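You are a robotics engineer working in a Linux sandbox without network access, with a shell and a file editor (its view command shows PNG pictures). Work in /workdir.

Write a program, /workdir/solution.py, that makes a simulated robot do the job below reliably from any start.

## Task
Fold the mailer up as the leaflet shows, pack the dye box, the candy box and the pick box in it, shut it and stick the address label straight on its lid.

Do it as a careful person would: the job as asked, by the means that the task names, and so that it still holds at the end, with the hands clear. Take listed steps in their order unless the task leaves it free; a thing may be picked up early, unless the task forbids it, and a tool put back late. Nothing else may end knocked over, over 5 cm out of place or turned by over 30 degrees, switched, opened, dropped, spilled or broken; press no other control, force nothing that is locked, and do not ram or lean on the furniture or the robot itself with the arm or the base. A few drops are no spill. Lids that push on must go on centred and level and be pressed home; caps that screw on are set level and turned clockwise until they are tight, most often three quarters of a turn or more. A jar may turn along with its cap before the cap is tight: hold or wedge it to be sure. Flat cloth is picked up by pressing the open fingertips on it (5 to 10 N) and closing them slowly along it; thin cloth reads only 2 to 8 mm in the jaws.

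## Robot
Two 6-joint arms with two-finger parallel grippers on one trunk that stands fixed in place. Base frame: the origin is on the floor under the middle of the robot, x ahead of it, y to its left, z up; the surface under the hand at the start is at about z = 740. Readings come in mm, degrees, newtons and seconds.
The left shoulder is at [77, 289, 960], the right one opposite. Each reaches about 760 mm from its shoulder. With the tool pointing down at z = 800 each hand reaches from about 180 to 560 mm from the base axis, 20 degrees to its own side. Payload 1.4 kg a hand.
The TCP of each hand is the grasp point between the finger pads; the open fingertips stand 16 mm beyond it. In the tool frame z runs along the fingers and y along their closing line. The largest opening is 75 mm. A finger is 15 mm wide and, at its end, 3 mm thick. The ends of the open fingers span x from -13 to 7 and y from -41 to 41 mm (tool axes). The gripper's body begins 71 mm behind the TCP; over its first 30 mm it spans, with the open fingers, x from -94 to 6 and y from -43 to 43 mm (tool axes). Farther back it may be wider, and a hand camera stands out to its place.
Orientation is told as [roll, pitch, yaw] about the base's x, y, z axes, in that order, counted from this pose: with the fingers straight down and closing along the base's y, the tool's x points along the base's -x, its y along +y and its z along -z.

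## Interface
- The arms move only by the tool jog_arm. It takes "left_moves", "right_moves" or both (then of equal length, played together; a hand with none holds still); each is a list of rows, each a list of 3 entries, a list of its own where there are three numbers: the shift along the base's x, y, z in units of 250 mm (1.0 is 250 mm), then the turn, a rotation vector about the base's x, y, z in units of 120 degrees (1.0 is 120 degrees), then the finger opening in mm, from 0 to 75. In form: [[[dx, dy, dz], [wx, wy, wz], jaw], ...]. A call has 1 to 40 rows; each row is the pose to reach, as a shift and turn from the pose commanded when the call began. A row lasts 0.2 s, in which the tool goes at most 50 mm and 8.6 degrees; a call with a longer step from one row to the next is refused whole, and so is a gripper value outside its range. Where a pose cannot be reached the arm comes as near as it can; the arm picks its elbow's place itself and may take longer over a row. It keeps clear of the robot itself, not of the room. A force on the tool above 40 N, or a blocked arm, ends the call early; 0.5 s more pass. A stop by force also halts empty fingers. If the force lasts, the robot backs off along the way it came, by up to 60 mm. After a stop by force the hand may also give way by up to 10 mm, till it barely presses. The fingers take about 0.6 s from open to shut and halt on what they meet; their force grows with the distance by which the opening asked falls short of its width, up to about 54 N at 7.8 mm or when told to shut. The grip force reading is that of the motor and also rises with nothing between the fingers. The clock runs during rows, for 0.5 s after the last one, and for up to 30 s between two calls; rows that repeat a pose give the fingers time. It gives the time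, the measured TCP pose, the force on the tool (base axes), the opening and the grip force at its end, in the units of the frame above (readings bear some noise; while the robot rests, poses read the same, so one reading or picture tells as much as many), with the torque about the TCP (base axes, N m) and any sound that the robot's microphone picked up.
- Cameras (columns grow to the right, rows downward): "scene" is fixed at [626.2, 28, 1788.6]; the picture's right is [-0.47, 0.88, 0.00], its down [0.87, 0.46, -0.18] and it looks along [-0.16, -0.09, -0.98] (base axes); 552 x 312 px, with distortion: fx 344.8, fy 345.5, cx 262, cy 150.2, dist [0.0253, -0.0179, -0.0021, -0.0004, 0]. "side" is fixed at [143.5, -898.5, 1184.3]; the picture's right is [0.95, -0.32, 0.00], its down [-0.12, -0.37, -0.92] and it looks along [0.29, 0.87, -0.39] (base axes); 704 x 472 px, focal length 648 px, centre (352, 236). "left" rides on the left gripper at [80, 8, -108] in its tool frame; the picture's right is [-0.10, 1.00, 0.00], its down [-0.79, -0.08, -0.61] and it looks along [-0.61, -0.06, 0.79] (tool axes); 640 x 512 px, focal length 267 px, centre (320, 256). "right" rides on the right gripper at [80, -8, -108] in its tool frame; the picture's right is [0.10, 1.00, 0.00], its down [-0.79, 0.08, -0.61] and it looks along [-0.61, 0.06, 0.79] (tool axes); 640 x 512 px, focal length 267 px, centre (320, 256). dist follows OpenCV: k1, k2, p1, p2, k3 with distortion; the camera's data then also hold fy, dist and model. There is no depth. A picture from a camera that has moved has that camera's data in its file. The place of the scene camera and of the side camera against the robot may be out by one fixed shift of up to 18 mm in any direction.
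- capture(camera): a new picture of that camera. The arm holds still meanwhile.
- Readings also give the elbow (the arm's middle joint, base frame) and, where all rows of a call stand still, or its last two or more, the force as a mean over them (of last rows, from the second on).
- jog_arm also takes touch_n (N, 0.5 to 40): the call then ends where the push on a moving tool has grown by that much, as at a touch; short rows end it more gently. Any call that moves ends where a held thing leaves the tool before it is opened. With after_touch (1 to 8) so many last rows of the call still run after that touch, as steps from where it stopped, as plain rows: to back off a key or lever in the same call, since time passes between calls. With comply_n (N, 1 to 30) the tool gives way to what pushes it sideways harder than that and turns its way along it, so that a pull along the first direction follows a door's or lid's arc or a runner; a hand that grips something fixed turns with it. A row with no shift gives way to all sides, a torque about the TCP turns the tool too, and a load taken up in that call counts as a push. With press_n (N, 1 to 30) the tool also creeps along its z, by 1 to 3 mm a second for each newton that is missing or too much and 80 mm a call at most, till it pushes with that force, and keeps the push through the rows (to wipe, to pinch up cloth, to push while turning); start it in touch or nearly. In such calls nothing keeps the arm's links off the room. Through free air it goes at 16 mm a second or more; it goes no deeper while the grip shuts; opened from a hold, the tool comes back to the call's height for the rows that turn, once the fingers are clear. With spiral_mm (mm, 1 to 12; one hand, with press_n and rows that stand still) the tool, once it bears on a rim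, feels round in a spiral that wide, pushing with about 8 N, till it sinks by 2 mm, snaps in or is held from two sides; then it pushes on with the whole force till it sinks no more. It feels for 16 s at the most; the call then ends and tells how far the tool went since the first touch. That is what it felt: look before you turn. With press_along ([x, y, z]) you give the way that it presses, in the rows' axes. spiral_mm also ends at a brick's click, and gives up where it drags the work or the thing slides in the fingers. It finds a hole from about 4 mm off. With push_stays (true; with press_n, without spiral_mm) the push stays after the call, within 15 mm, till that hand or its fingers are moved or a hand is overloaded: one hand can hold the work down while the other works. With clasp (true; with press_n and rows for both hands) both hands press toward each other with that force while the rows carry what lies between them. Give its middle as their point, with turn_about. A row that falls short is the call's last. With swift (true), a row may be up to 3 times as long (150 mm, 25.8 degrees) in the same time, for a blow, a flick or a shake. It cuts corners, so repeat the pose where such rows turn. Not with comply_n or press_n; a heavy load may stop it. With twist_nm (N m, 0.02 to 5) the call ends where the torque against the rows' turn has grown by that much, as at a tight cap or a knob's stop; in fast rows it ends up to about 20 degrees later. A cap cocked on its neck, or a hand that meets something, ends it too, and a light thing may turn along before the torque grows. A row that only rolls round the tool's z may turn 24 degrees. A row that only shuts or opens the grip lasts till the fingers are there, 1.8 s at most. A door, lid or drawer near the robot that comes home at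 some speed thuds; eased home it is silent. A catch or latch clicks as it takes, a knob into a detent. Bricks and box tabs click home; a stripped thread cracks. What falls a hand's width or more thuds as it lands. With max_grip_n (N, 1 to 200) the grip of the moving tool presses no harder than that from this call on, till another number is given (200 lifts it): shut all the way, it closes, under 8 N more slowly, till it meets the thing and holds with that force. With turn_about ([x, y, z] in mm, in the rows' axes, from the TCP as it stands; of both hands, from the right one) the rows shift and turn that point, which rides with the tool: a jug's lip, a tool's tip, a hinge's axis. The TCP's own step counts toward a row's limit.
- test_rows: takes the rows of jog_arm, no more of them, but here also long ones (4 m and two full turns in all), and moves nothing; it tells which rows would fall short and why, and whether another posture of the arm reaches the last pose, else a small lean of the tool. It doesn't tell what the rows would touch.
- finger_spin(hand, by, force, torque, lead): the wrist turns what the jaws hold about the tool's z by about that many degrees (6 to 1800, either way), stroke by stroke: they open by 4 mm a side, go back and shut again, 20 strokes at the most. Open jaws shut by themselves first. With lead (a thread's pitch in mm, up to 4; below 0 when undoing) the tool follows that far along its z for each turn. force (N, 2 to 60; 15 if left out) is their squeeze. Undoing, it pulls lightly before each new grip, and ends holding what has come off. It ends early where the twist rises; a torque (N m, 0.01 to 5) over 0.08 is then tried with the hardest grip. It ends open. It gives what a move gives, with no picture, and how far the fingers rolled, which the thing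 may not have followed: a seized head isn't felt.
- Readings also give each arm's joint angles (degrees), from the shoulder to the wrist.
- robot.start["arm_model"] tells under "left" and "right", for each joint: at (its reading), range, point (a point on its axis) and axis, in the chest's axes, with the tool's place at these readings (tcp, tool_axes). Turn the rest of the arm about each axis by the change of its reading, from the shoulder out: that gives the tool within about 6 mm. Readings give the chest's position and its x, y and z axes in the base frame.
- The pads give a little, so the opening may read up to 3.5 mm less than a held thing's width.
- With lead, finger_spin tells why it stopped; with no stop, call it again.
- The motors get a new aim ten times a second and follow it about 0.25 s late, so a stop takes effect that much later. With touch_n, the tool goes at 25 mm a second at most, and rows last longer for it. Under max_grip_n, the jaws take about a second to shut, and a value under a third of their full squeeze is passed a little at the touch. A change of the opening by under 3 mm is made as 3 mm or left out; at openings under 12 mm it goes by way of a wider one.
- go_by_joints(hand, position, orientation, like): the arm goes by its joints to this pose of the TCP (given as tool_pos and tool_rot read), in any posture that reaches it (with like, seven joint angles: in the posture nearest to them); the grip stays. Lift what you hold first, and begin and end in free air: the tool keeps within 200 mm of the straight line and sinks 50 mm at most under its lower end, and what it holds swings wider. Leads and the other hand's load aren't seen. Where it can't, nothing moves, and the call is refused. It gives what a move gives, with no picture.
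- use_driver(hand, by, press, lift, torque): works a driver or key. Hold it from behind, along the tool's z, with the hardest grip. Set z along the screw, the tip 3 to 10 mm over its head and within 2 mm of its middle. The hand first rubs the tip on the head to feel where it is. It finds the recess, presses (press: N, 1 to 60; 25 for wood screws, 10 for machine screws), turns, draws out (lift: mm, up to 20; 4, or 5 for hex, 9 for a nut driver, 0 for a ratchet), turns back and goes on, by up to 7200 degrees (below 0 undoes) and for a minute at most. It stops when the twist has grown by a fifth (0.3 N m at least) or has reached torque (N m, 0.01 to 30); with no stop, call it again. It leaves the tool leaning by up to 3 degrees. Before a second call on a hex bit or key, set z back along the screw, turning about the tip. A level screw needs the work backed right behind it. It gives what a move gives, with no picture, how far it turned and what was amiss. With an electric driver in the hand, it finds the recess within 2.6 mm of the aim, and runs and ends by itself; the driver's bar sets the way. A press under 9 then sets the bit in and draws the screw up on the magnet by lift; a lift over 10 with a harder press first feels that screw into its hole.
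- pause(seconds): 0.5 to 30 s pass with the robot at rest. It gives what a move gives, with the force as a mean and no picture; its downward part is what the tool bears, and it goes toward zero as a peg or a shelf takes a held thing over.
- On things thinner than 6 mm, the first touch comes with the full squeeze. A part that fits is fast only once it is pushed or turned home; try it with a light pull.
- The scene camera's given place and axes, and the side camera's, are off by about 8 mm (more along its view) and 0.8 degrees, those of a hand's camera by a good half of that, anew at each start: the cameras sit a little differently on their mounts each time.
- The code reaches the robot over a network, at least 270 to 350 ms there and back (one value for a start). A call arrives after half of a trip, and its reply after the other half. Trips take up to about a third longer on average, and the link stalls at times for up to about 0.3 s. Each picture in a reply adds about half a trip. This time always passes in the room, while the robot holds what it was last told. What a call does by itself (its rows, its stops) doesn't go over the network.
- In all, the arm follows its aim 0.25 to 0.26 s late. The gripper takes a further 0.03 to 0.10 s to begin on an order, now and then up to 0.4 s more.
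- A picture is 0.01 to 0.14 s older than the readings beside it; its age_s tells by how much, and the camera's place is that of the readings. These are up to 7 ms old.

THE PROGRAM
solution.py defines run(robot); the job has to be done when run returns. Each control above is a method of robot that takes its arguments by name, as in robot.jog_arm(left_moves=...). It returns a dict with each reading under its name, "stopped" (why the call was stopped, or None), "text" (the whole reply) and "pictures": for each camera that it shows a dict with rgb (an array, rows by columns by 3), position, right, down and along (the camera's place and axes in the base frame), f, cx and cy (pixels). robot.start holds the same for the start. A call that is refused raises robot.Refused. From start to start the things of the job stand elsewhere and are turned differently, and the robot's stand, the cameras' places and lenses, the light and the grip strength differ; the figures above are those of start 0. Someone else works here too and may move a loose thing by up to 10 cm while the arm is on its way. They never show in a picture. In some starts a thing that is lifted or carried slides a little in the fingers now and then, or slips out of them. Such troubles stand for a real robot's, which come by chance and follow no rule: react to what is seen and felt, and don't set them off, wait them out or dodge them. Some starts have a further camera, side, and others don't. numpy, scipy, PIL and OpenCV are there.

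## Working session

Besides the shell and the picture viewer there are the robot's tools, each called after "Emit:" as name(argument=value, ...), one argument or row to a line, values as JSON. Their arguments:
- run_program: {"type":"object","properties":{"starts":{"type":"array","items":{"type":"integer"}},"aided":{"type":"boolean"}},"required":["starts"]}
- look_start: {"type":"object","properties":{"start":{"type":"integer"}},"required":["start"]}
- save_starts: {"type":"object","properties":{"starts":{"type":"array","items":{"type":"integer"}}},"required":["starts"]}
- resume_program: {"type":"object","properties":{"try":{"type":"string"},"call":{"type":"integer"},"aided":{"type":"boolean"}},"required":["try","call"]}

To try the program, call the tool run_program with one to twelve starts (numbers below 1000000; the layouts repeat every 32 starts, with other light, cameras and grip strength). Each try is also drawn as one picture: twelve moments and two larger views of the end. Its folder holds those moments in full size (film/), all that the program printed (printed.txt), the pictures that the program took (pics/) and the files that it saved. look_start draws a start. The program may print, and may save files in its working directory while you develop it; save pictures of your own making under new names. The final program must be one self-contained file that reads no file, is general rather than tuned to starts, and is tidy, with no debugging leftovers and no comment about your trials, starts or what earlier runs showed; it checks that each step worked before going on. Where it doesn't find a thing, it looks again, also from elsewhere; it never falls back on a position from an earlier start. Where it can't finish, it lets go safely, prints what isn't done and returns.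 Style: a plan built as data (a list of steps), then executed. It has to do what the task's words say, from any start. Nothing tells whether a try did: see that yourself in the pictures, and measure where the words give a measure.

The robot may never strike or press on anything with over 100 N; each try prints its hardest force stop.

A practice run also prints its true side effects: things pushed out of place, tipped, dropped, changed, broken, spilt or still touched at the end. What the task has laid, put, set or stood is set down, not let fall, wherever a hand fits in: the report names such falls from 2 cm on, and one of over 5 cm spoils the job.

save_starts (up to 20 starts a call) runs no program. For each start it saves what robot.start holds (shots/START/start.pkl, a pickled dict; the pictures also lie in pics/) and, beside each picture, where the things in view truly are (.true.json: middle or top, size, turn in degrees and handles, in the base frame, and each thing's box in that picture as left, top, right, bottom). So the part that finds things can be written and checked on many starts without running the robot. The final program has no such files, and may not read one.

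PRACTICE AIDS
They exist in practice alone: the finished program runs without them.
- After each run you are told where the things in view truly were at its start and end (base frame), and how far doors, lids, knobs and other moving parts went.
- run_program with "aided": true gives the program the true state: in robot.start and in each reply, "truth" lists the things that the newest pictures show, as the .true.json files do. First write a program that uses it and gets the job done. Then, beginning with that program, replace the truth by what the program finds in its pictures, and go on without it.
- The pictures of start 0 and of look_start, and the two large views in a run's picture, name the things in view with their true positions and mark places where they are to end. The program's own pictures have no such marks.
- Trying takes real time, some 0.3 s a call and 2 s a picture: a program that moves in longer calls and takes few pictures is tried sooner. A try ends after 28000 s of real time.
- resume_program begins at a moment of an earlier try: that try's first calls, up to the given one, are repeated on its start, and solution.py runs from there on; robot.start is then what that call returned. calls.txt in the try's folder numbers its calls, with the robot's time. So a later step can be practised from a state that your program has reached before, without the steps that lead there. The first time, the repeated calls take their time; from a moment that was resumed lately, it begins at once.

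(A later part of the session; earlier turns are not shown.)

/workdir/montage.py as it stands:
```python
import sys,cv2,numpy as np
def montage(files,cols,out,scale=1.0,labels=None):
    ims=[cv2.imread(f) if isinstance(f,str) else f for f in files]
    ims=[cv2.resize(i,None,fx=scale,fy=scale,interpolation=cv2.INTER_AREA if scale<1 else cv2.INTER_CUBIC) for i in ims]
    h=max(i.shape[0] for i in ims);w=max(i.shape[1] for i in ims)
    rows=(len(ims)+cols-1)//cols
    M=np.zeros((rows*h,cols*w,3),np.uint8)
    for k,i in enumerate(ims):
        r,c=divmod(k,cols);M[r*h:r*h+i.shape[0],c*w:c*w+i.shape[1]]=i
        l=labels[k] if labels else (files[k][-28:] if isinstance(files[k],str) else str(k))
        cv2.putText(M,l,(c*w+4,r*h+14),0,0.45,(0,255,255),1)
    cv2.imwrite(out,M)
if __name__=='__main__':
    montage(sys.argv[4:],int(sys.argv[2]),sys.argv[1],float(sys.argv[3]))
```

View /workdir/v/m1.png

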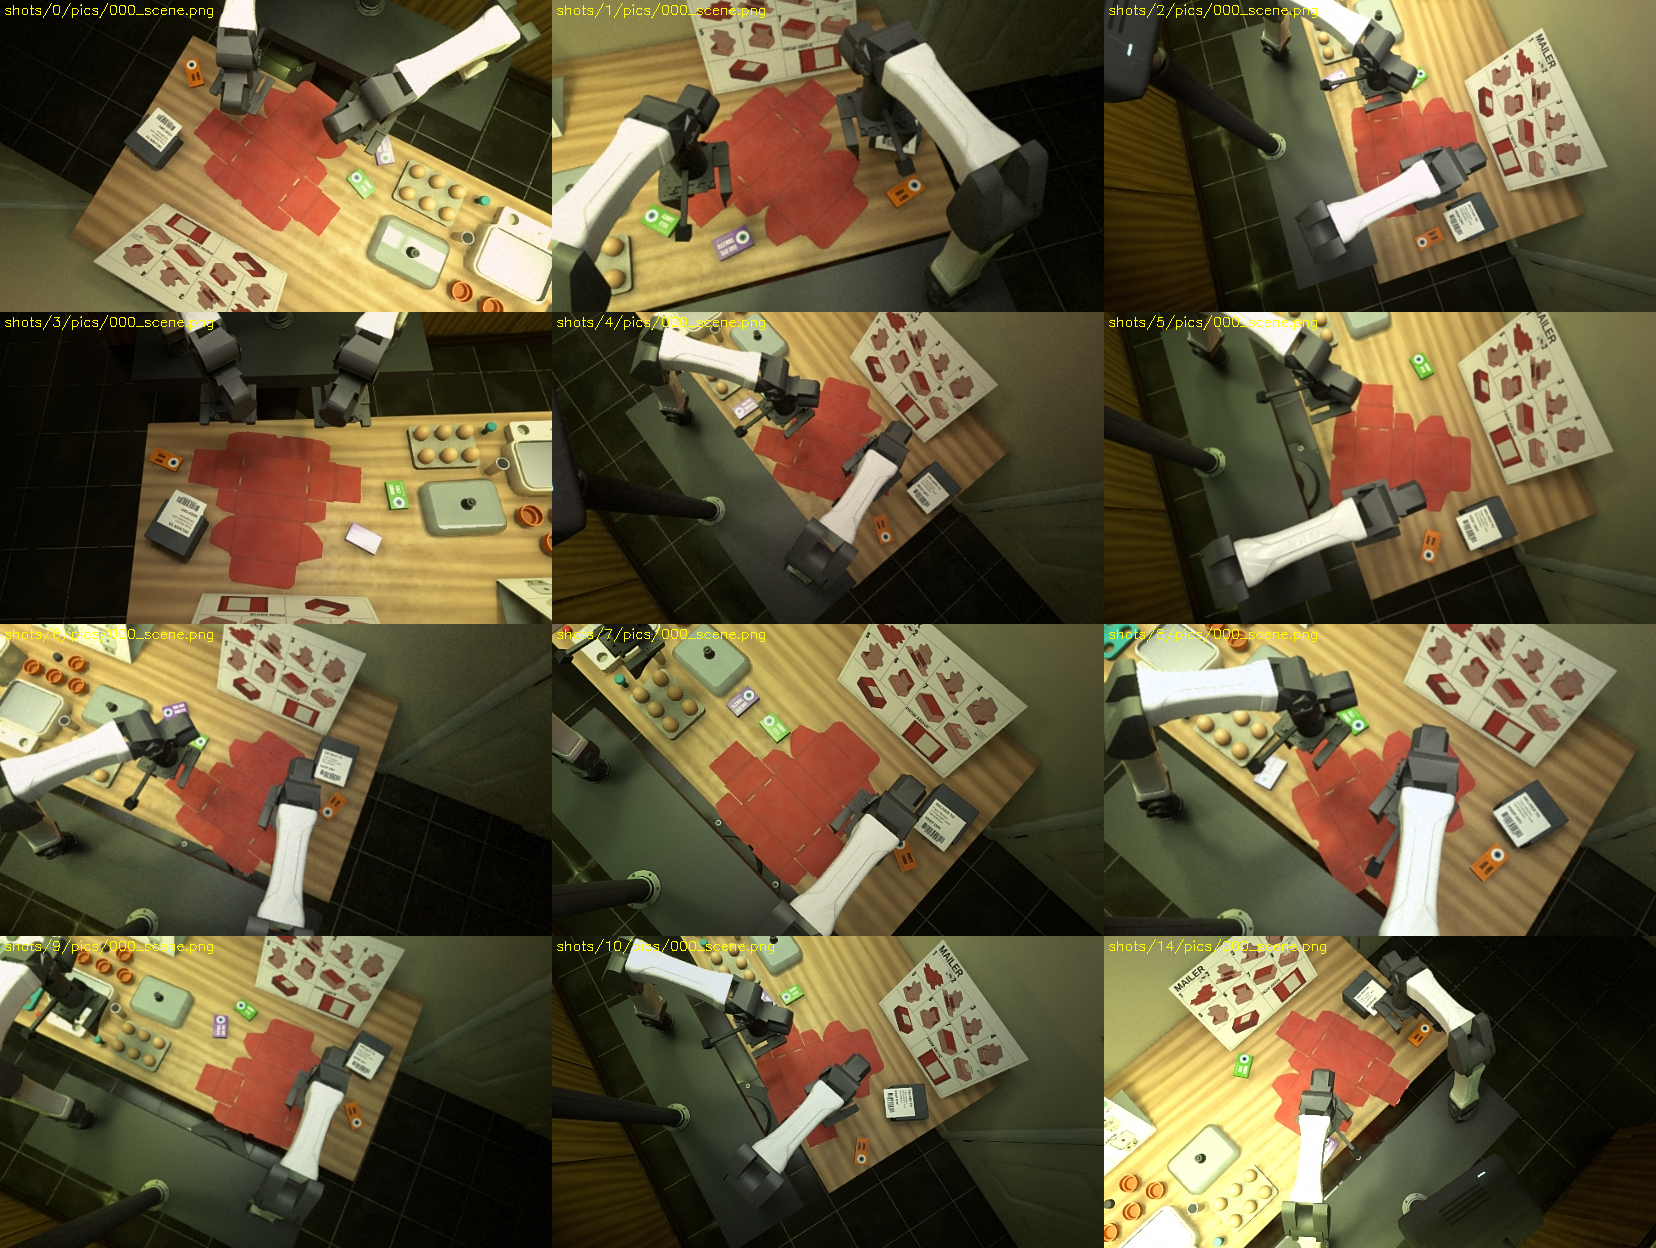

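View /workdir/v/m2.png

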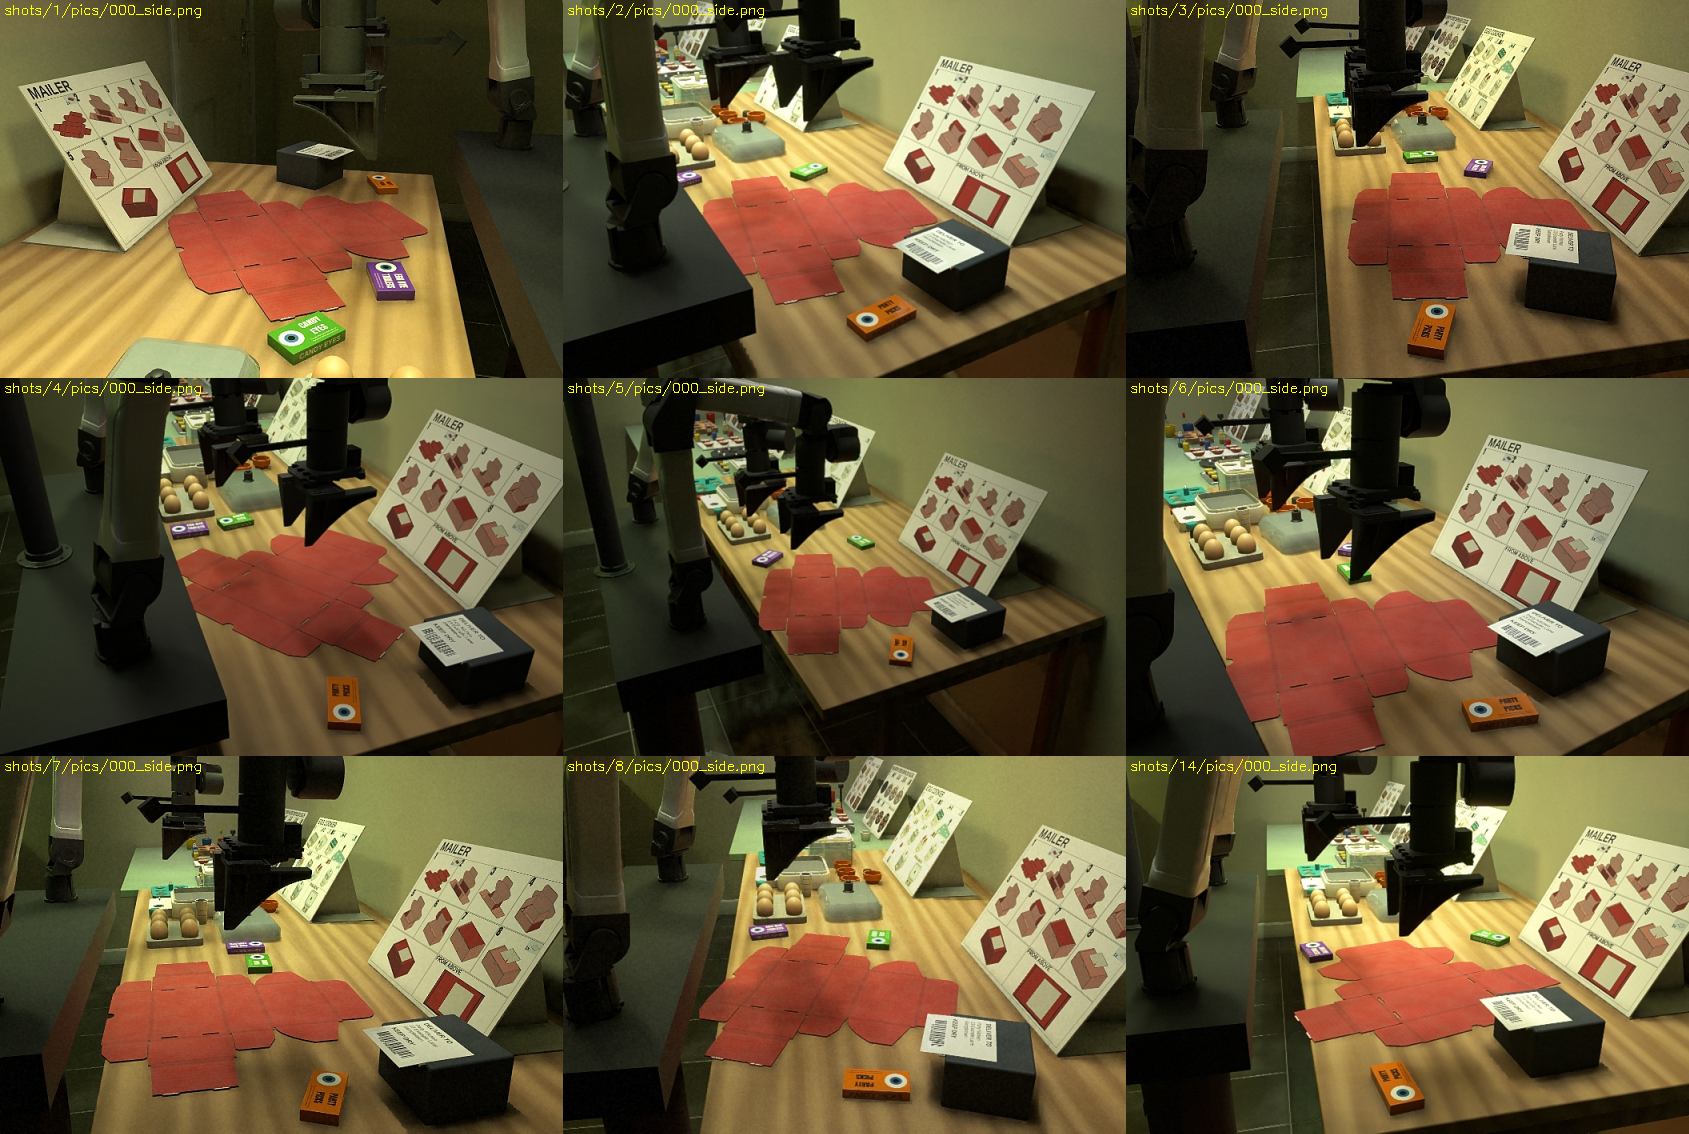

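```bash
cd /workdir; python3 - <<'E'
import cv2
a=cv2.imread('shots/0/pics/000_side.png')[55:310,470:704]
b=cv2.imread('shots/6/pics/000_side.png')[60:320,370:670]
from montage import montage
montage([a,b],2,'v/l.png',3.2)
E
```

```text
(no output)
```

View /workdir/v/l.png

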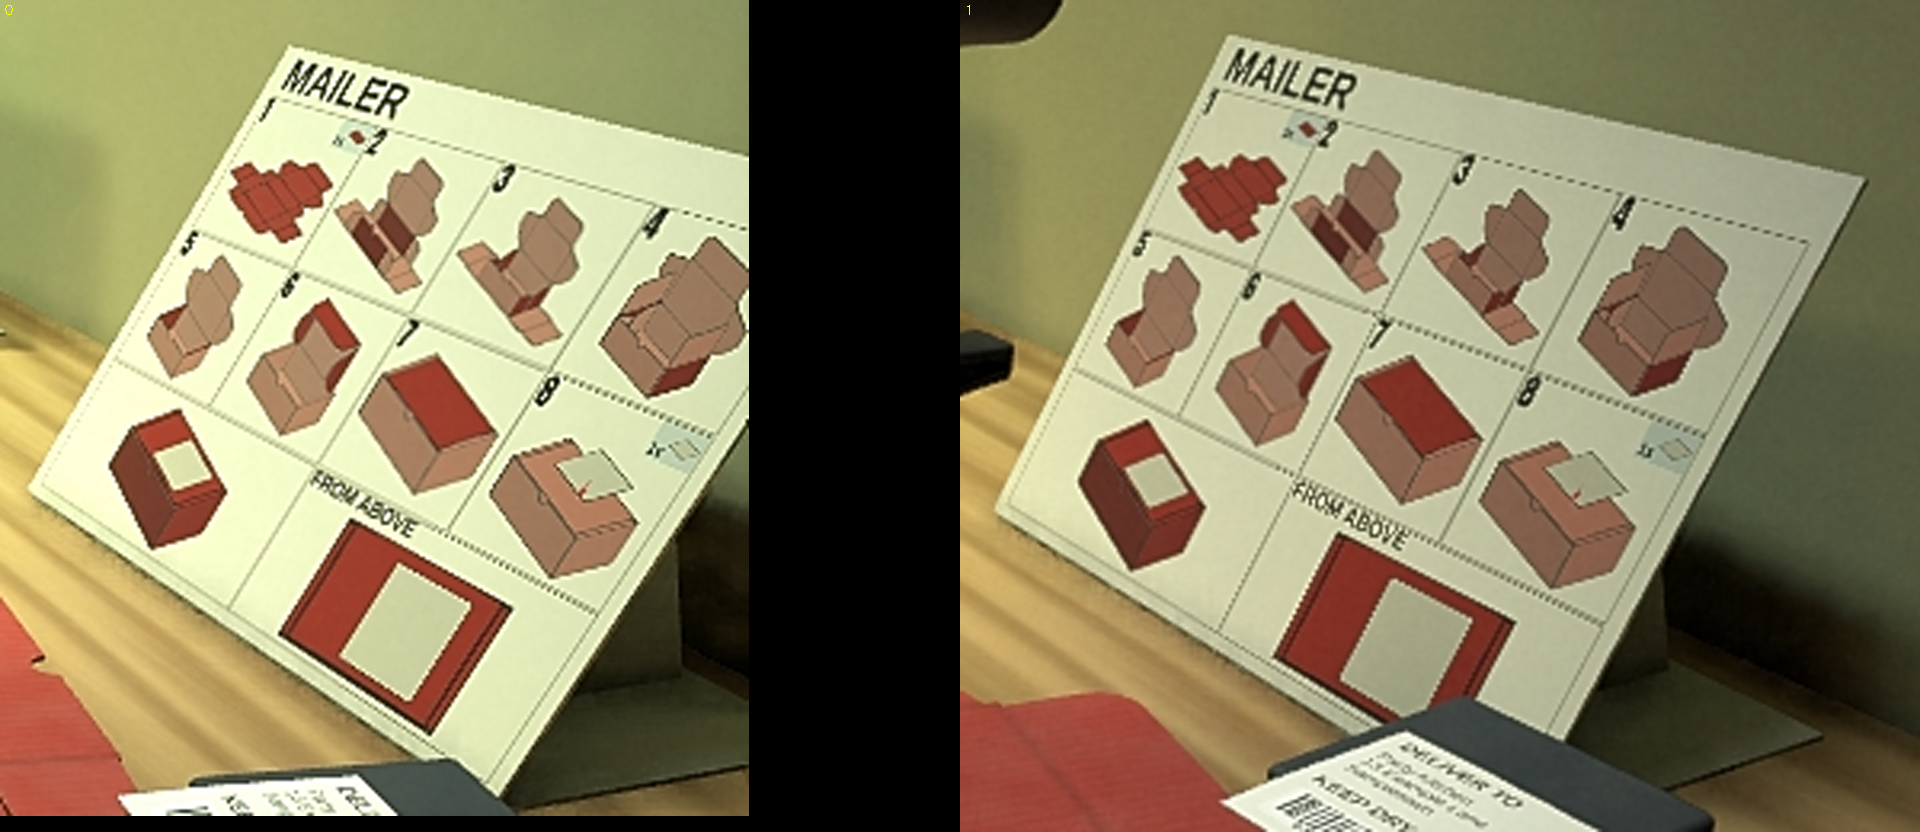

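Emit:
look_start(
  start=3,
)

```text
time: 0.0
left_tool_pos: [314.1, 114.7, 955.7]
left_tool_rot: [-0.6, -0.3, -0.5]
left_contact_force: [-0.9, -0.7, 0.7]
left_ft_torque: [-0.01, 0.02, 0.01]
left_opening: 75.1
left_gripper_force: 0.0
left_joint angles: [31.7, 17.0, 0.0, 90.4, 72.0, 89.6, 31.2]
left_elbow: [143.2, 248.9, 1212.0]
right_tool_pos: [306.8, -132.6, 955.5]
right_tool_rot: [0.5, -0.1, 0.5]
right_contact_force: [-0.8, -0.3, -0.2]
right_ft_torque: [0.01, 0.01, -0.01]
right_opening: 75.1
right_gripper_force: 0.2
right_joint angles: [29.8, 13.8, 0.0, 94.6, 71.2, 89.6, 29.3]
right_elbow: [131.9, -259.0, 1216.0]
chest position: [-0.0, -0.1, 960.0]
chest axes: [[1.0, -0.0002, 0.0], [0.0002, 1.0, 0.0], [0.0, 0.0, 1.0]]
pictures: runs/003_start3/pics/000_scene.png, runs/003_start3/pics/000_right.png, runs/003_start3/pics/000_left.png, runs/003_start3/pics/000_side.png
```

```bash
cd /workdir; python3 - <<'E'
import json,glob,numpy as np
from collections import defaultdict
A=defaultdict(list)
for s in range(32):
    T={}
    for f in glob.glob(f'shots/{s}/pics/*.true.json'):
        for t in json.load(open(f))['things']: T[t['name']]=t
    m=T['mailer'];a=np.radians(m['yaw']);R=np.array([[np.cos(a),-np.sin(a),0],[np.sin(a),np.cos(a),0],[0,0,1]])
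    c=np.array(m['centre'])
    for k,t in T.items():
        if k.startswith('mailer '):
            for f in ('centre','pivot','top'):
                if f in t: A[k,f].append(R.T@(np.array(t[f])-c))
            if 'handles' in t: A[k,'h'].append(R.T@(np.array(t['handles'][0])-c))
            if 'axis' in t: A[k,'axis'].append(R.T@np.array(t['axis']))
for k in sorted(A): print(k,len(A[k]),np.mean(A[k],0).round(1),np.std(A[k],0).round(1))
E
```

```text
('mailer back wall', 'axis') 9 [1. 0. 0.] [0. 0. 0.]
('mailer back wall', 'centre') 9 [ 0.1 94.1  0. ] [0.4 0.4 0. ]
('mailer back wall', 'pivot') 9 [-0.1 59.   0. ] [0.3 0.4 0. ]
('mailer front wall', 'axis') 25 [-1. -0.  0.] [0. 0. 0.]
('mailer front wall', 'centre') 25 [  0.1 -93.7   0. ] [0.6 0.5 0. ]
('mailer front wall', 'pivot') 25 [ -0. -59.   0.] [0.5 0.3 0. ]
('mailer inside', 'top') 32 [-0.  4.  2.] [0.3 0.3 0. ]
('mailer left back ear', 'axis') 18 [-0.  1.  0.] [0. 0. 0.]
('mailer left back ear', 'centre') 18 [-126.5   92.5    0. ] [0.7 0.8 0. ]
('mailer left back ear', 'h') 18 [-147.    88.4    0. ] [0.6 0.8 0. ]
('mailer left back ear', 'pivot') 18 [-100.    94.6    0. ] [0.6 0.6 0. ]
('mailer left front ear', 'axis') 26 [-0.  1.  0.] [0. 0. 0.]
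('mailer left front ear', 'centre') 26 [-126.3  -92.7    0. ] [0.7 0.9 0. ]
('mailer left front ear', 'h') 26 [-146.8  -88.9    0. ] [0.7 0.9 0. ]
('mailer left front ear', 'pivot') 26 [-99.9 -94.8   0. ] [0.7 0.6 0. ]
('mailer left inner wall', 'axis') 25 [-0.  1.  0.] [0. 0. 0.]
('mailer left inner wall', 'centre') 25 [-214.6   -0.3    0. ] [0.5 1.3 0. ]
('mailer left inner wall', 'h') 25 [-2.414e+02 -1.000e-01  0.000e+00] [0.4 1.4 0. ]
('mailer left inner wall', 'pivot') 25 [-1.801e+02 -1.000e-01  0.000e+00] [0.4 1.1 0. ]
('mailer left lid wing', 'axis') 5 [-0.  1.  0.] [0. 0. 0.]
('mailer left lid wing', 'centre') 5 [-117.8  186.3    0. ] [1.1 0.9 0. ]
('mailer left lid wing', 'h') 5 [-144.8  197.8    0. ] [1.3 1.  0. ]
('mailer left lid wing', 'pivot') 5 [-92.2 184.5   0. ] [1.  0.7 0. ]
('mailer left outer wall', 'axis') 28 [-0.  1.  0.] [0. 0. 0.]
('mailer left outer wall', 'centre') 28 [-138.6   -0.2    0. ] [0.5 0.9 0. ]
('mailer left outer wall', 'pivot') 28 [-103.2   -0.     0. ] [0.4 0.7 0. ]
('mailer left wall top', 'axis') 28 [-0.  1.  0.] [0. 0. 0.]
('mailer left wall top', 'centre') 28 [-176.9   -0.     0. ] [0.4 1.  0. ]
('mailer left wall top', 'pivot') 28 [-1.733e+02 -1.000e-01  0.000e+00] [0.4 1.  0. ]
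('mailer lid', 'axis') 4 [ 1. -0.  0.] [0. 0. 0.]
('mailer lid', 'centre') 4 [  0.5 186.6   0. ] [0.6 0.4 0. ]
('mailer lid', 'pivot') 4 [  0.4 129.2   0. ] [0.8 0.3 0. ]
('mailer right back ear', 'axis') 18 [ 0. -1.  0.] [0. 0. 0.]
('mailer right back ear', 'centre') 18 [126.4  92.8   0. ] [0.6 0.7 0. ]
('mailer right back ear', 'h') 18 [146.9  88.8   0. ] [0.6 0.9 0. ]
('mailer right back ear', 'pivot') 18 [100.   94.7   0. ] [0.8 0.6 0. ]
('mailer right front ear', 'axis') 24 [ 0. -1.  0.] [0. 0. 0.]
('mailer right front ear', 'centre') 24 [126.5 -92.6   0. ] [0.7 0.7 0. ]
('mailer right front ear', 'h') 24 [147.  -88.6   0. ] [0.6 0.9 0. ]
('mailer right front ear', 'pivot') 24 [100.1 -94.6   0. ] [0.6 0.7 0. ]
('mailer right inner wall', 'axis') 22 [ 0. -1.  0.] [0. 0. 0.]
('mailer right inner wall', 'centre') 22 [ 2.146e+02 -1.000e-01  0.000e+00] [0.4 1.1 0. ]
('mailer right inner wall', 'h') 22 [241.4  -0.    0. ] [0.5 1.4 0. ]
('mailer right inner wall', 'pivot') 22 [180.1   0.    0. ] [0.4 1.1 0. ]
('mailer right lid wing', 'axis') 4 [ 0. -1.  0.] [0. 0. 0.]
('mailer right lid wing', 'centre') 4 [118.1 186.6   0. ] [0.5 0.5 0. ]
('mailer right lid wing', 'h') 4 [144.7 198.2   0. ] [0.5 0.6 0. ]
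('mailer right lid wing', 'pivot') 4 [ 91.8 185.3   0. ] [0.4 0.4 0. ]
('mailer right outer wall', 'axis') 27 [ 0. -1.  0.] [0. 0. 0.]
('mailer right outer wall', 'centre') 27 [1.386e+02 1.000e-01 0.000e+00] [0.4 0.9 0. ]
('mailer right outer wall', 'pivot') 27 [103.4  -0.    0. ] [0.4 0.6 0. ]
('mailer right wall top', 'axis') 25 [-0. -1.  0.] [0. 0. 0.]
('mailer right wall top', 'centre') 25 [176.8   0.    0. ] [0.5 1.  0. ]
('mailer right wall top', 'pivot') 25 [ 1.734e+02 -1.000e-01  0.000e+00] [0.4 1.  0. ]
('mailer tuck flap', 'axis') 3 [ 1. -0.  0.] [0. 0. 0.]
('mailer tuck flap', 'centre') 3 [  0.7 275.4   0. ] [1.6 0.2 0. ]
('mailer tuck flap', 'h') 3 [  0.9 298.9   0. ] [1.3 0.3 0. ]
('mailer tuck flap', 'pivot') 3 [  0.5 243.6   0. ] [1.3 0.1 0. ]
```

View /workdir/runs/003_start3/pics/000_scene.png

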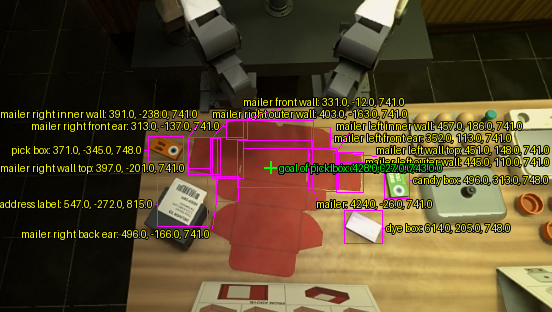

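View /workdir/shots/3/pics/000_right.png

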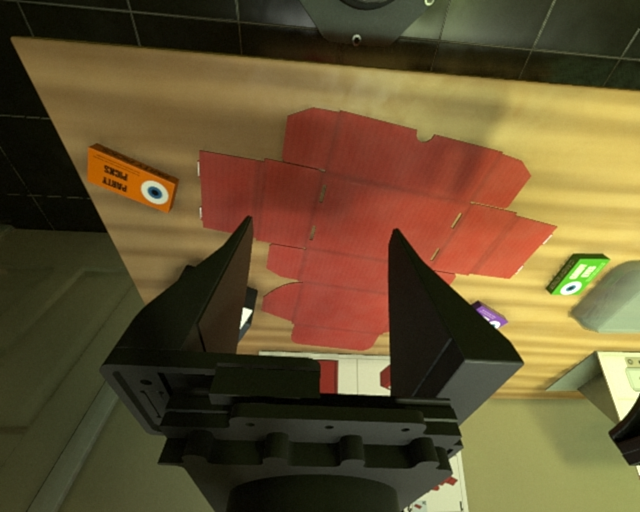

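```bash
cd /workdir; cat > solution.py <<'E'
import numpy as np, time, os, pickle
from scipy.spatial.transform import Rotation as Rot
R0=np.diag([-1.,1,-1])
def rpy(r): return Rot.from_euler('xyz',r,degrees=True).as_matrix()@R0
def run(robot):
    print(os.getcwd(), os.listdir('.'), [a for a in dir(robot) if not a.startswith('_')])
    st=robot.start
    print([ (t['name']) for t in st['truth']] if isinstance(st.get('truth'),list) else st.get('truth'))
    cmd={h:[np.array(st[h+'_tool_pos']),rpy(st[h+'_tool_rot'])] for h in('left','right')}
    def go(jaw=75,**T):
        n=1
        for h,(p,R) in T.items():
            n=max(n,np.linalg.norm(p-cmd[h][0])/40,np.degrees(Rot.from_matrix(R@cmd[h][1].T).magnitude())/8)
        n=int(np.ceil(n)); kw={}
        for h,(p,R) in T.items():
            d=(np.array(p)-cmd[h][0])/250; w=np.degrees(Rot.from_matrix(R@cmd[h][1].T).as_rotvec())/120
            kw[h+'_moves']=[[list(d*k/n),list(w*k/n),jaw] for k in range(1,n+1)]
            cmd[h]=[np.array(p,float),R]
        t=time.time()
        print('TEST',robot.test_rows(**kw)['text'])
        r=robot.jog_arm(**kw); print('real',time.time()-t,list(r.keys()),list(r.get('pictures',{})));print(r['text']); return r
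    def cap(c):
        t=time.time(); r=robot.capture(camera=c); print('cap',c,time.time()-t,list(r.keys()),r['text'][:300]); return r
    go(left=([330,300,1000],rpy([0,0,0])),right=([560,-90,930],rpy([0,-25,0])))
    cap('right')
    go(right=([640,-90,900],rpy([0,-25,0])))
    cap('right')
    go(right=([420,-60,900],rpy([0,0,0])),left=([420,150,930],rpy([0,0,-90])))
    cap('left');cap('side');cap('scene')
    go(right=([420,-60,900],rpy([0,0,0])),left=([420,120,900],rpy([0,-15,-90])),jaw=0)
    cap('left');cap('side');cap('right')
E
```

```text
(no output)
```

Emit:
run_program(
  starts=[3],
  aided=true,
)

```text
start 3: the program ran to its end; ended at 15 s after 16 calls; force stops 0; side effects: none; picture: runs/004_start3/film.png
truly, at the start (base frame, mm): mailer middle [424.0, -26.0, 741.0], turned -99.0 degrees; dye box middle [614.0, 205.0, 748.0], turned -121.0 degrees; mailer inside top [428.0, -27.0, 743.0], turned -99.0 degrees; candy box middle [496.0, 313.0, 748.0], turned -177.0 degrees; pick box middle [371.0, -345.0, 748.0], turned -115.0 degrees; address label middle [547.0, -272.0, 815.0], turned -117.0 degrees; mailer right front ear middle [313.0, -137.0, 741.0], turned to -0.0 degrees (shut 90.0, open 0.0); mailer left front ear middle [352.0, 113.0, 741.0], turned to -0.0 degrees (shut 90.0, open 0.0); mailer right outer wall middle [403.0, -163.0, 741.0], turned to -0.0 degrees (shut 90.0, open 0.0); mailer right wall top middle [397.0, -201.0, 741.0], turned to 0.0 degrees (shut 90.0, open 0.0); mailer front wall middle [331.0, -12.0, 741.0], turned to 0.0 degrees (shut 90.0, open 0.0); mailer left outer wall middle [445.0, 110.0, 741.0], turned to -0.0 degrees (shut 90.0, open 0.0); mailer right inner wall middle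 [391.0, -238.0, 741.0], turned to 0.0 degrees (shut 90.0, open 0.0); mailer left wall top middle [451.0, 148.0, 741.0], turned to 0.0 degrees (shut 90.0, open 0.0); mailer left inner wall middle [457.0, 186.0, 741.0], turned to 0.0 degrees (shut 90.0, open 0.0); mailer right back ear middle [496.0, -166.0, 741.0], turned to 0.0 degrees (shut 90.0, open 0.0)
truly, at the end (base frame, mm): mailer middle [424.0, -26.0, 741.0], turned -99.0 degrees; dye box middle [614.0, 205.0, 748.0], turned -121.0 degrees; mailer inside top [428.0, -27.0, 743.0], turned -99.0 degrees; candy box middle [496.0, 313.0, 748.0], turned -177.0 degrees; pick box middle [371.0, -345.0, 748.0], turned -115.0 degrees; address label middle [547.0, -272.0, 815.0], turned -117.0 degrees; mailer left outer wall middle [445.0, 110.0, 741.0], turned to -0.0 degrees (shut 90.0, open 0.0); mailer left wall top middle [451.0, 148.0, 741.0], turned to 0.0 degrees (shut 90.0, open 0.0); mailer left front ear middle [352.0, 113.0, 741.0], turned to -0.0 degrees (shut 90.0, open 0.0); mailer left inner wall middle [457.0, 186.0, 741.0], turned to 0.0 degrees (shut 90.0, open 0.0); mailer front wall middle [331.0, -12.0, 741.0], turned to 0.0 degrees (shut 90.0, open 0.0); mailer left back ear middle [535.0, 84.0, 741.0], turned to 0.0 degrees (shut 90.0, open 0.0); mailer right front ear middle [313.0, -137.0, 741.0], turned to -0.0 degrees (shut 90.0, open 0.0); mailer right outer wall middle [403.0, -163.0, 741.0], turned to -0.0 degrees (shut 90.0, open 0.0); mailer right wall top middle [397.0, -201.0, 741.0], turned to 0.0 degrees (shut 90.0, open 0.0); mailer back wall middle [517.0, -41.0, 741.0], turned to -0.0 degrees (shut 90.0, open 0.0)
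truly, parts that move: mailer right front ear turns from 90 (shut) to 0 (open) degrees: -0 at the start, -0 to -0 on the way, -0 at the end; mailer left front ear turns from 90 (shut) to 0 (open) degrees: -0 at the start, -0 to -0 on the way, -0 at the end; mailer right outer wall turns from 90 (shut) to 0 (open) degrees: -0 at the start, -0 to -0 on the way, -0 at the end; mailer right wall top turns from 90 (shut) to 0 (open) degrees: 0 at the start, 0 to 0 on the way, 0 at the end; mailer front wall turns from 90 (shut) to 0 (open) degrees: 0 at the start, 0 to 0 on the way, 0 at the end; mailer left outer wall turns from 90 (shut) to 0 (open) degrees: -0 at the start, -0 to -0 on the way, -0 at the end; mailer right inner wall turns from 90 (shut) to 0 (open) degrees: 0 at the start, 0 to 0 on the way, 0 at the end; mailer left wall top turns from 90 (shut) to 0 (open) degrees: 0 at the start, 0 to 0 on the way, 0 at the end
.1
left_gripper_force: 0.1
left_joint angles: [28.4, 31.4, 0.0, 76.0, 73.1, 89.8, -60.7]
left_elbow: [198.1, 225.0, 1184.9]
right_tool_pos: [354.4, -61.8, 924.1]
right_tool_rot: [-0.4, -0.6, 0.5]
right_contact_force: [3.3, 2.3, 0.7]
right_ft_torque: [-0.03, -0.08, 0.04]
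right_opening: 75.1
right_gripper_force: 0.1
right_joint angles: [35.5, 32.4, 0.0, 75.4, 71.9, 90.6, 34.9]
right_elbow: [190.9, -205.9, 1183.0]
left joints allow a turn about the tool's z of: [50.0, -190.0]
right joints allow a turn about the tool's z of: [80.0, -160.0]
chest position: [-0.0, -0.1, 960.0]
chest axes: [[1.0, 0.0, 0.0], [0.0, 1.0, 0.0], [0.0, 0.0, 1.0]]
cap left 0.7849376201629639 ['stopped', 'text', 'taken', 'truth', 'pictures'] taken
cap side 0.7643566131591797 ['stopped', 'text', 'taken', 'truth', 'pictures'] taken
cap scene 0.6621298789978027 ['stopped', 'text', 'taken', 'truth', 'pictures'] taken
TEST every row is in reach
real 1.250981092453003 ['stopped', 'text', 'time', 'left_tool_pos', 'left_tool_rot', 'left_contact_force', 'left_ft_torque', 'left_opening', 'left_gripper_force', 'left_joint angles', 'left_elbow', 'right_tool_pos', 'right_tool_rot', 'right_contact_force', 'right_ft_torque', 'right_opening', 'right_gripper_force', 'right_joint angles', 'right_elbow', "left joints allow a turn about the tool's z of", "right joints allow a turn about the tool's z of", 'chest position', 'chest axes', 'truth', 'pictures'] []
time: 13.0
left_tool_pos: [420.1, 122.8, 899.8]
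left_tool_rot: [-0.6, -14.2, -89.4]
left_contact_force: [4.3, -2.3, 0.7]
left_ft_torque: [0.03, 0.03, -0.01]
left_opening: 0.0
left_gripper_force: 37.5
left_joint angles: [26.3, 29.0, 0.0, 85.3, 59.8, 77.1, -62.5]
left_elbow: [192.2, 234.0, 1191.0]
right_tool_pos: [353.4, -61.4, 925.2]
right_tool_rot: [-0.3, -0.3, 0.4]
right_contact_force: [-2.8, -2.1, -1.8]
right_ft_torque: [-0.01, 0.0, 0.02]
right_opening: 0.0
right_gripper_force: 41.9
right_joint angles: [35.5, 32.5, 0.0, 75.2, 72.3, 90.4, 35.1]
right_elbow: [192.0, -205.8, 1182.9]
left joints allow a turn about the tool's z of: [50.0, -190.0]
right joints allow a turn about the tool's z of: [80.0, -160.0]
chest position: [-0.0, -0.1, 960.0]
chest axes: [[1.0, 0.0, 0.0], [0.0, 1.0, 0.0], [0.0, 0.0, 1.0]]
cap left 0.6982474327087402 ['stopped', 'text', 'taken', 'truth', 'pictures'] taken
cap side 0.7632918357849121 ['stopped', 'text', 'taken', 'truth', 'pictures'] taken
cap right 0.672919511795044 ['stopped', 'text', 'taken', 'truth', 'pictures'] taken
```

```bash
cd /workdir; ls runs/004_start3 runs/004_start3/*/; head -30 runs/004_start3/printed.txt | cut -c1-700; grep TEST -A2 runs/004_start3/printed.txt | cut -c1-600; cat runs/004_start3/calls.txt | cut -c1-200; python3 montage.py v/m.png 3 1.0 runs/004_start3/pics/0*[1-9]_{right,left,side}.png runs/004_start3/pics/010*png 2>&1 | tail -1
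```

```text
runs/004_start3:
calls.txt
film
film.png
pics
printed.txt
solution.py

runs/004_start3/film/:
00_0s.png
01_0s.png
02_5s.png
03_5s.png
04_5s.png
05_5s.png
06_11s.png
07_11s.png
08_11s.png
09_11s.png
10_15s.png
11_15s.png

runs/004_start3/pics/:
000_left.json
000_left.png
000_right.json
000_right.png
000_scene.json
000_scene.png
000_side.json
000_side.png
003_right.json
003_right.png
006_right.json
006_right.png
010_left.json
010_left.png
011_side.json
011_side.png
012_scene.json
012_scene.png
015_left.json
015_left.png
016_side.json
016_side.png
017_right.json
017_right.png
/workdir/runs/004_start3 ['.link', 'solution.py', 'printed.txt', 'pics'] ['Refused', 'start']
['mailer', 'dye box', 'mailer inside', 'candy box', 'pick box', 'address label', 'mailer right front ear', 'mailer left front ear', 'mailer right outer wall', 'mailer right wall top', 'mailer front wall', 'mailer left outer wall', 'mailer right inner wall', 'mailer left wall top', 'mailer left inner wall', 'mailer right back ear']
TEST every row is in reach
real 1.4626872539520264 ['stopped', 'text', 'time', 'left_tool_pos', 'left_tool_rot', 'left_contact_force', 'left_ft_torque', 'left_opening', 'left_gripper_force', 'left_joint angles', 'left_elbow', 'right_tool_pos', 'right_tool_rot', 'right_contact_force', 'right_ft_torque', 'right_opening', 'right_gripper_force', 'right_joint angles', 'right_elbow', "left joints allow a turn about the tool's z of", "right joints allow a turn about the tool's z of", 'chest position', 'chest axes', 'truth', 'pictures'] []
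time: 2.5
left_tool_pos: [332.8, 299.8, 999.9]
left_tool_rot: [0.1, -0.7, 0.9]
left_contact_force: [-3.7, -0.3, -1.7]
left_ft_torque: [-0.04, -0.02, 0.01]
left_opening: 75.1
left_gripper_force: 0.2
left_joint angles: [0.0, 9.2, 0.0, 89.9, 80.2, 90.1, 0.9]
left_elbow: [121.9, 300.0, 1221.1]
right_tool_pos: [559.3, -87.0, 932.9]
right_tool_rot: [1.2, -25.5, -0.6]
right_contact_force: [-4.9, -2.9, -2.4]
right_ft_torque: [0.01, 0.04, -0.04]
right_opening: 75.1
right_gripper_force: 0.0
right_joint angles: [24.2, 55.3, 0.0, 35.0, 65.8, 99.3, 22.5]
right_elbow: [276.0, -202.9, 1109.8]
left joints allow a turn about the tool's z of: [120.0, -120.0]
right joints allow a turn about the tool's z of: [90.0, -140.0]
chest position: [-0.0, -0.1, 960.0]
chest axes: [[1.0, 0.0, 0.0], [0.0, 1.0, 0.0], [0.0, 0.0, 1.0]]
cap right 0.8255274295806885 ['stopped', 'text', 'taken', 'truth', 'pictures'] taken
TEST right hand would fall short: row 1, 2, 3 (row 1: the arm can't take that pose from this posture; short by 15.0 mm and 0.0 degrees; no clear posture reaches the last pose from here; it does with the tool turned by [19.0, -21.0, 9.0] degrees about the base axes)
real 0.9888145923614502 ['stopped', 'text', 'time', 'left_tool_pos', 'left_tool_rot', 'left_contact_force', 'left_ft_torque', 'left_opening', 'left_gripper_force', 'left_joint angles', 'left_elbow', 'right_tool_pos', 'right_tool_rot', 'right_contact_force', 'right_ft_torque', 'right_opening', 'right_gripper_force', 'right_joint angles', 'right_elbow', 'right hand out of reach, approached as far as the arm can', "right joints allow a turn about the tool's z of", 'chest position', 'chest axes', 'truth', 'pictures'] []
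time: 4.5
left_tool_pos: [331.6, 301.1, 1000.1]
TEST every row is in reach
real 1.4626872539520264 ['stopped', 'text', 'time', 'left_tool_pos', 'left_tool_rot', 'left_contact_force', 'left_ft_torque', 'left_opening', 'left_gripper_force', 'left_joint angles', 'left_elbow', 'right_tool_pos', 'right_tool_rot', 'right_contact_force', 'right_ft_torque', 'right_opening', 'right_gripper_force', 'right_joint angles', 'right_elbow', "left joints allow a turn about the tool's z of", "right joints allow a turn about the tool's z of", 'chest position', 'chest axes', 'truth', 'pictures'] []
time: 2.5
--
TEST right hand would fall short: row 1, 2, 3 (row 1: the arm can't take that pose from this posture; short by 15.0 mm and 0.0 degrees; no clear posture reaches the last pose from here; it does with the tool turned by [19.0, -21.0, 9.0] degrees about the base axes)
real 0.9888145923614502 ['stopped', 'text', 'time', 'left_tool_pos', 'left_tool_rot', 'left_contact_force', 'left_ft_torque', 'left_opening', 'left_gripper_force', 'left_joint angles', 'left_elbow', 'right_tool_pos', 'right_tool_rot', 'right_contact_force', 'right_ft_torque', 'right_opening', 'right_gripper_force', 'right_joint angles', 'right_elbow', 'right hand out of reach, approached as far as the arm can', "right joints allow a turn about the tool's z of", 'chest position', 'chest axes', 'truth', 'pictures'] []
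time: 4.5
--
TEST every row is in reach
real 2.42441463470459 ['stopped', 'text', 'time', 'left_tool_pos', 'left_tool_rot', 'left_contact_force', 'left_ft_torque', 'left_opening', 'left_gripper_force', 'left_joint angles', 'left_elbow', 'right_tool_pos', 'right_tool_rot', 'right_contact_force', 'right_ft_torque', 'right_opening', 'right_gripper_force', 'right_joint angles', 'right_elbow', "left joints allow a turn about the tool's z of", "right joints allow a turn about the tool's z of", 'chest position', 'chest axes', 'truth', 'pictures'] []
time: 9.0
--
TEST every row is in reach
real 1.250981092453003 ['stopped', 'text', 'time', 'left_tool_pos', 'left_tool_rot', 'left_contact_force', 'left_ft_torque', 'left_opening', 'left_gripper_force', 'left_joint angles', 'left_elbow', 'right_tool_pos', 'right_tool_rot', 'right_contact_force', 'right_ft_torque', 'right_opening', 'right_gripper_force', 'right_joint angles', 'right_elbow', "left joints allow a turn about the tool's z of", "right joints allow a turn about the tool's z of", 'chest position', 'chest axes', 'truth', 'pictures'] []
time: 13.0
1 0.2 s test_rows
2 2.5 s jog_arm
3 2.9 s capture
4 3.4 s test_rows
5 4.5 s jog_arm
6 4.9 s capture
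7 5.5 s test_rows
8 9.0 s jog_arm
9 9.4 s capture
10 10.0 s capture
11 10.6 s capture
12 11.2 s test_rows
13 13.0 s jog_arm
14 13.4 s capture
15 13.9 s capture
16 14.5 s capture
```

```bash
cd /workdir; grep "out of reach" runs/004_start3/printed.txt | tail -1 | cut -c1-400; P=runs/004_start3/pics; python3 montage.py v/m.png 3 1.0 $P/003_right.png $P/010_left.png $P/011_side.png $P/015_left.png $P/016_side.png $P/017_right.png
```

```text
right hand out of reach, approached as far as the arm can: row 1 (row 1: the arm can't take that pose from this posture; short by 15.0 mm and 0.0 degrees)
```

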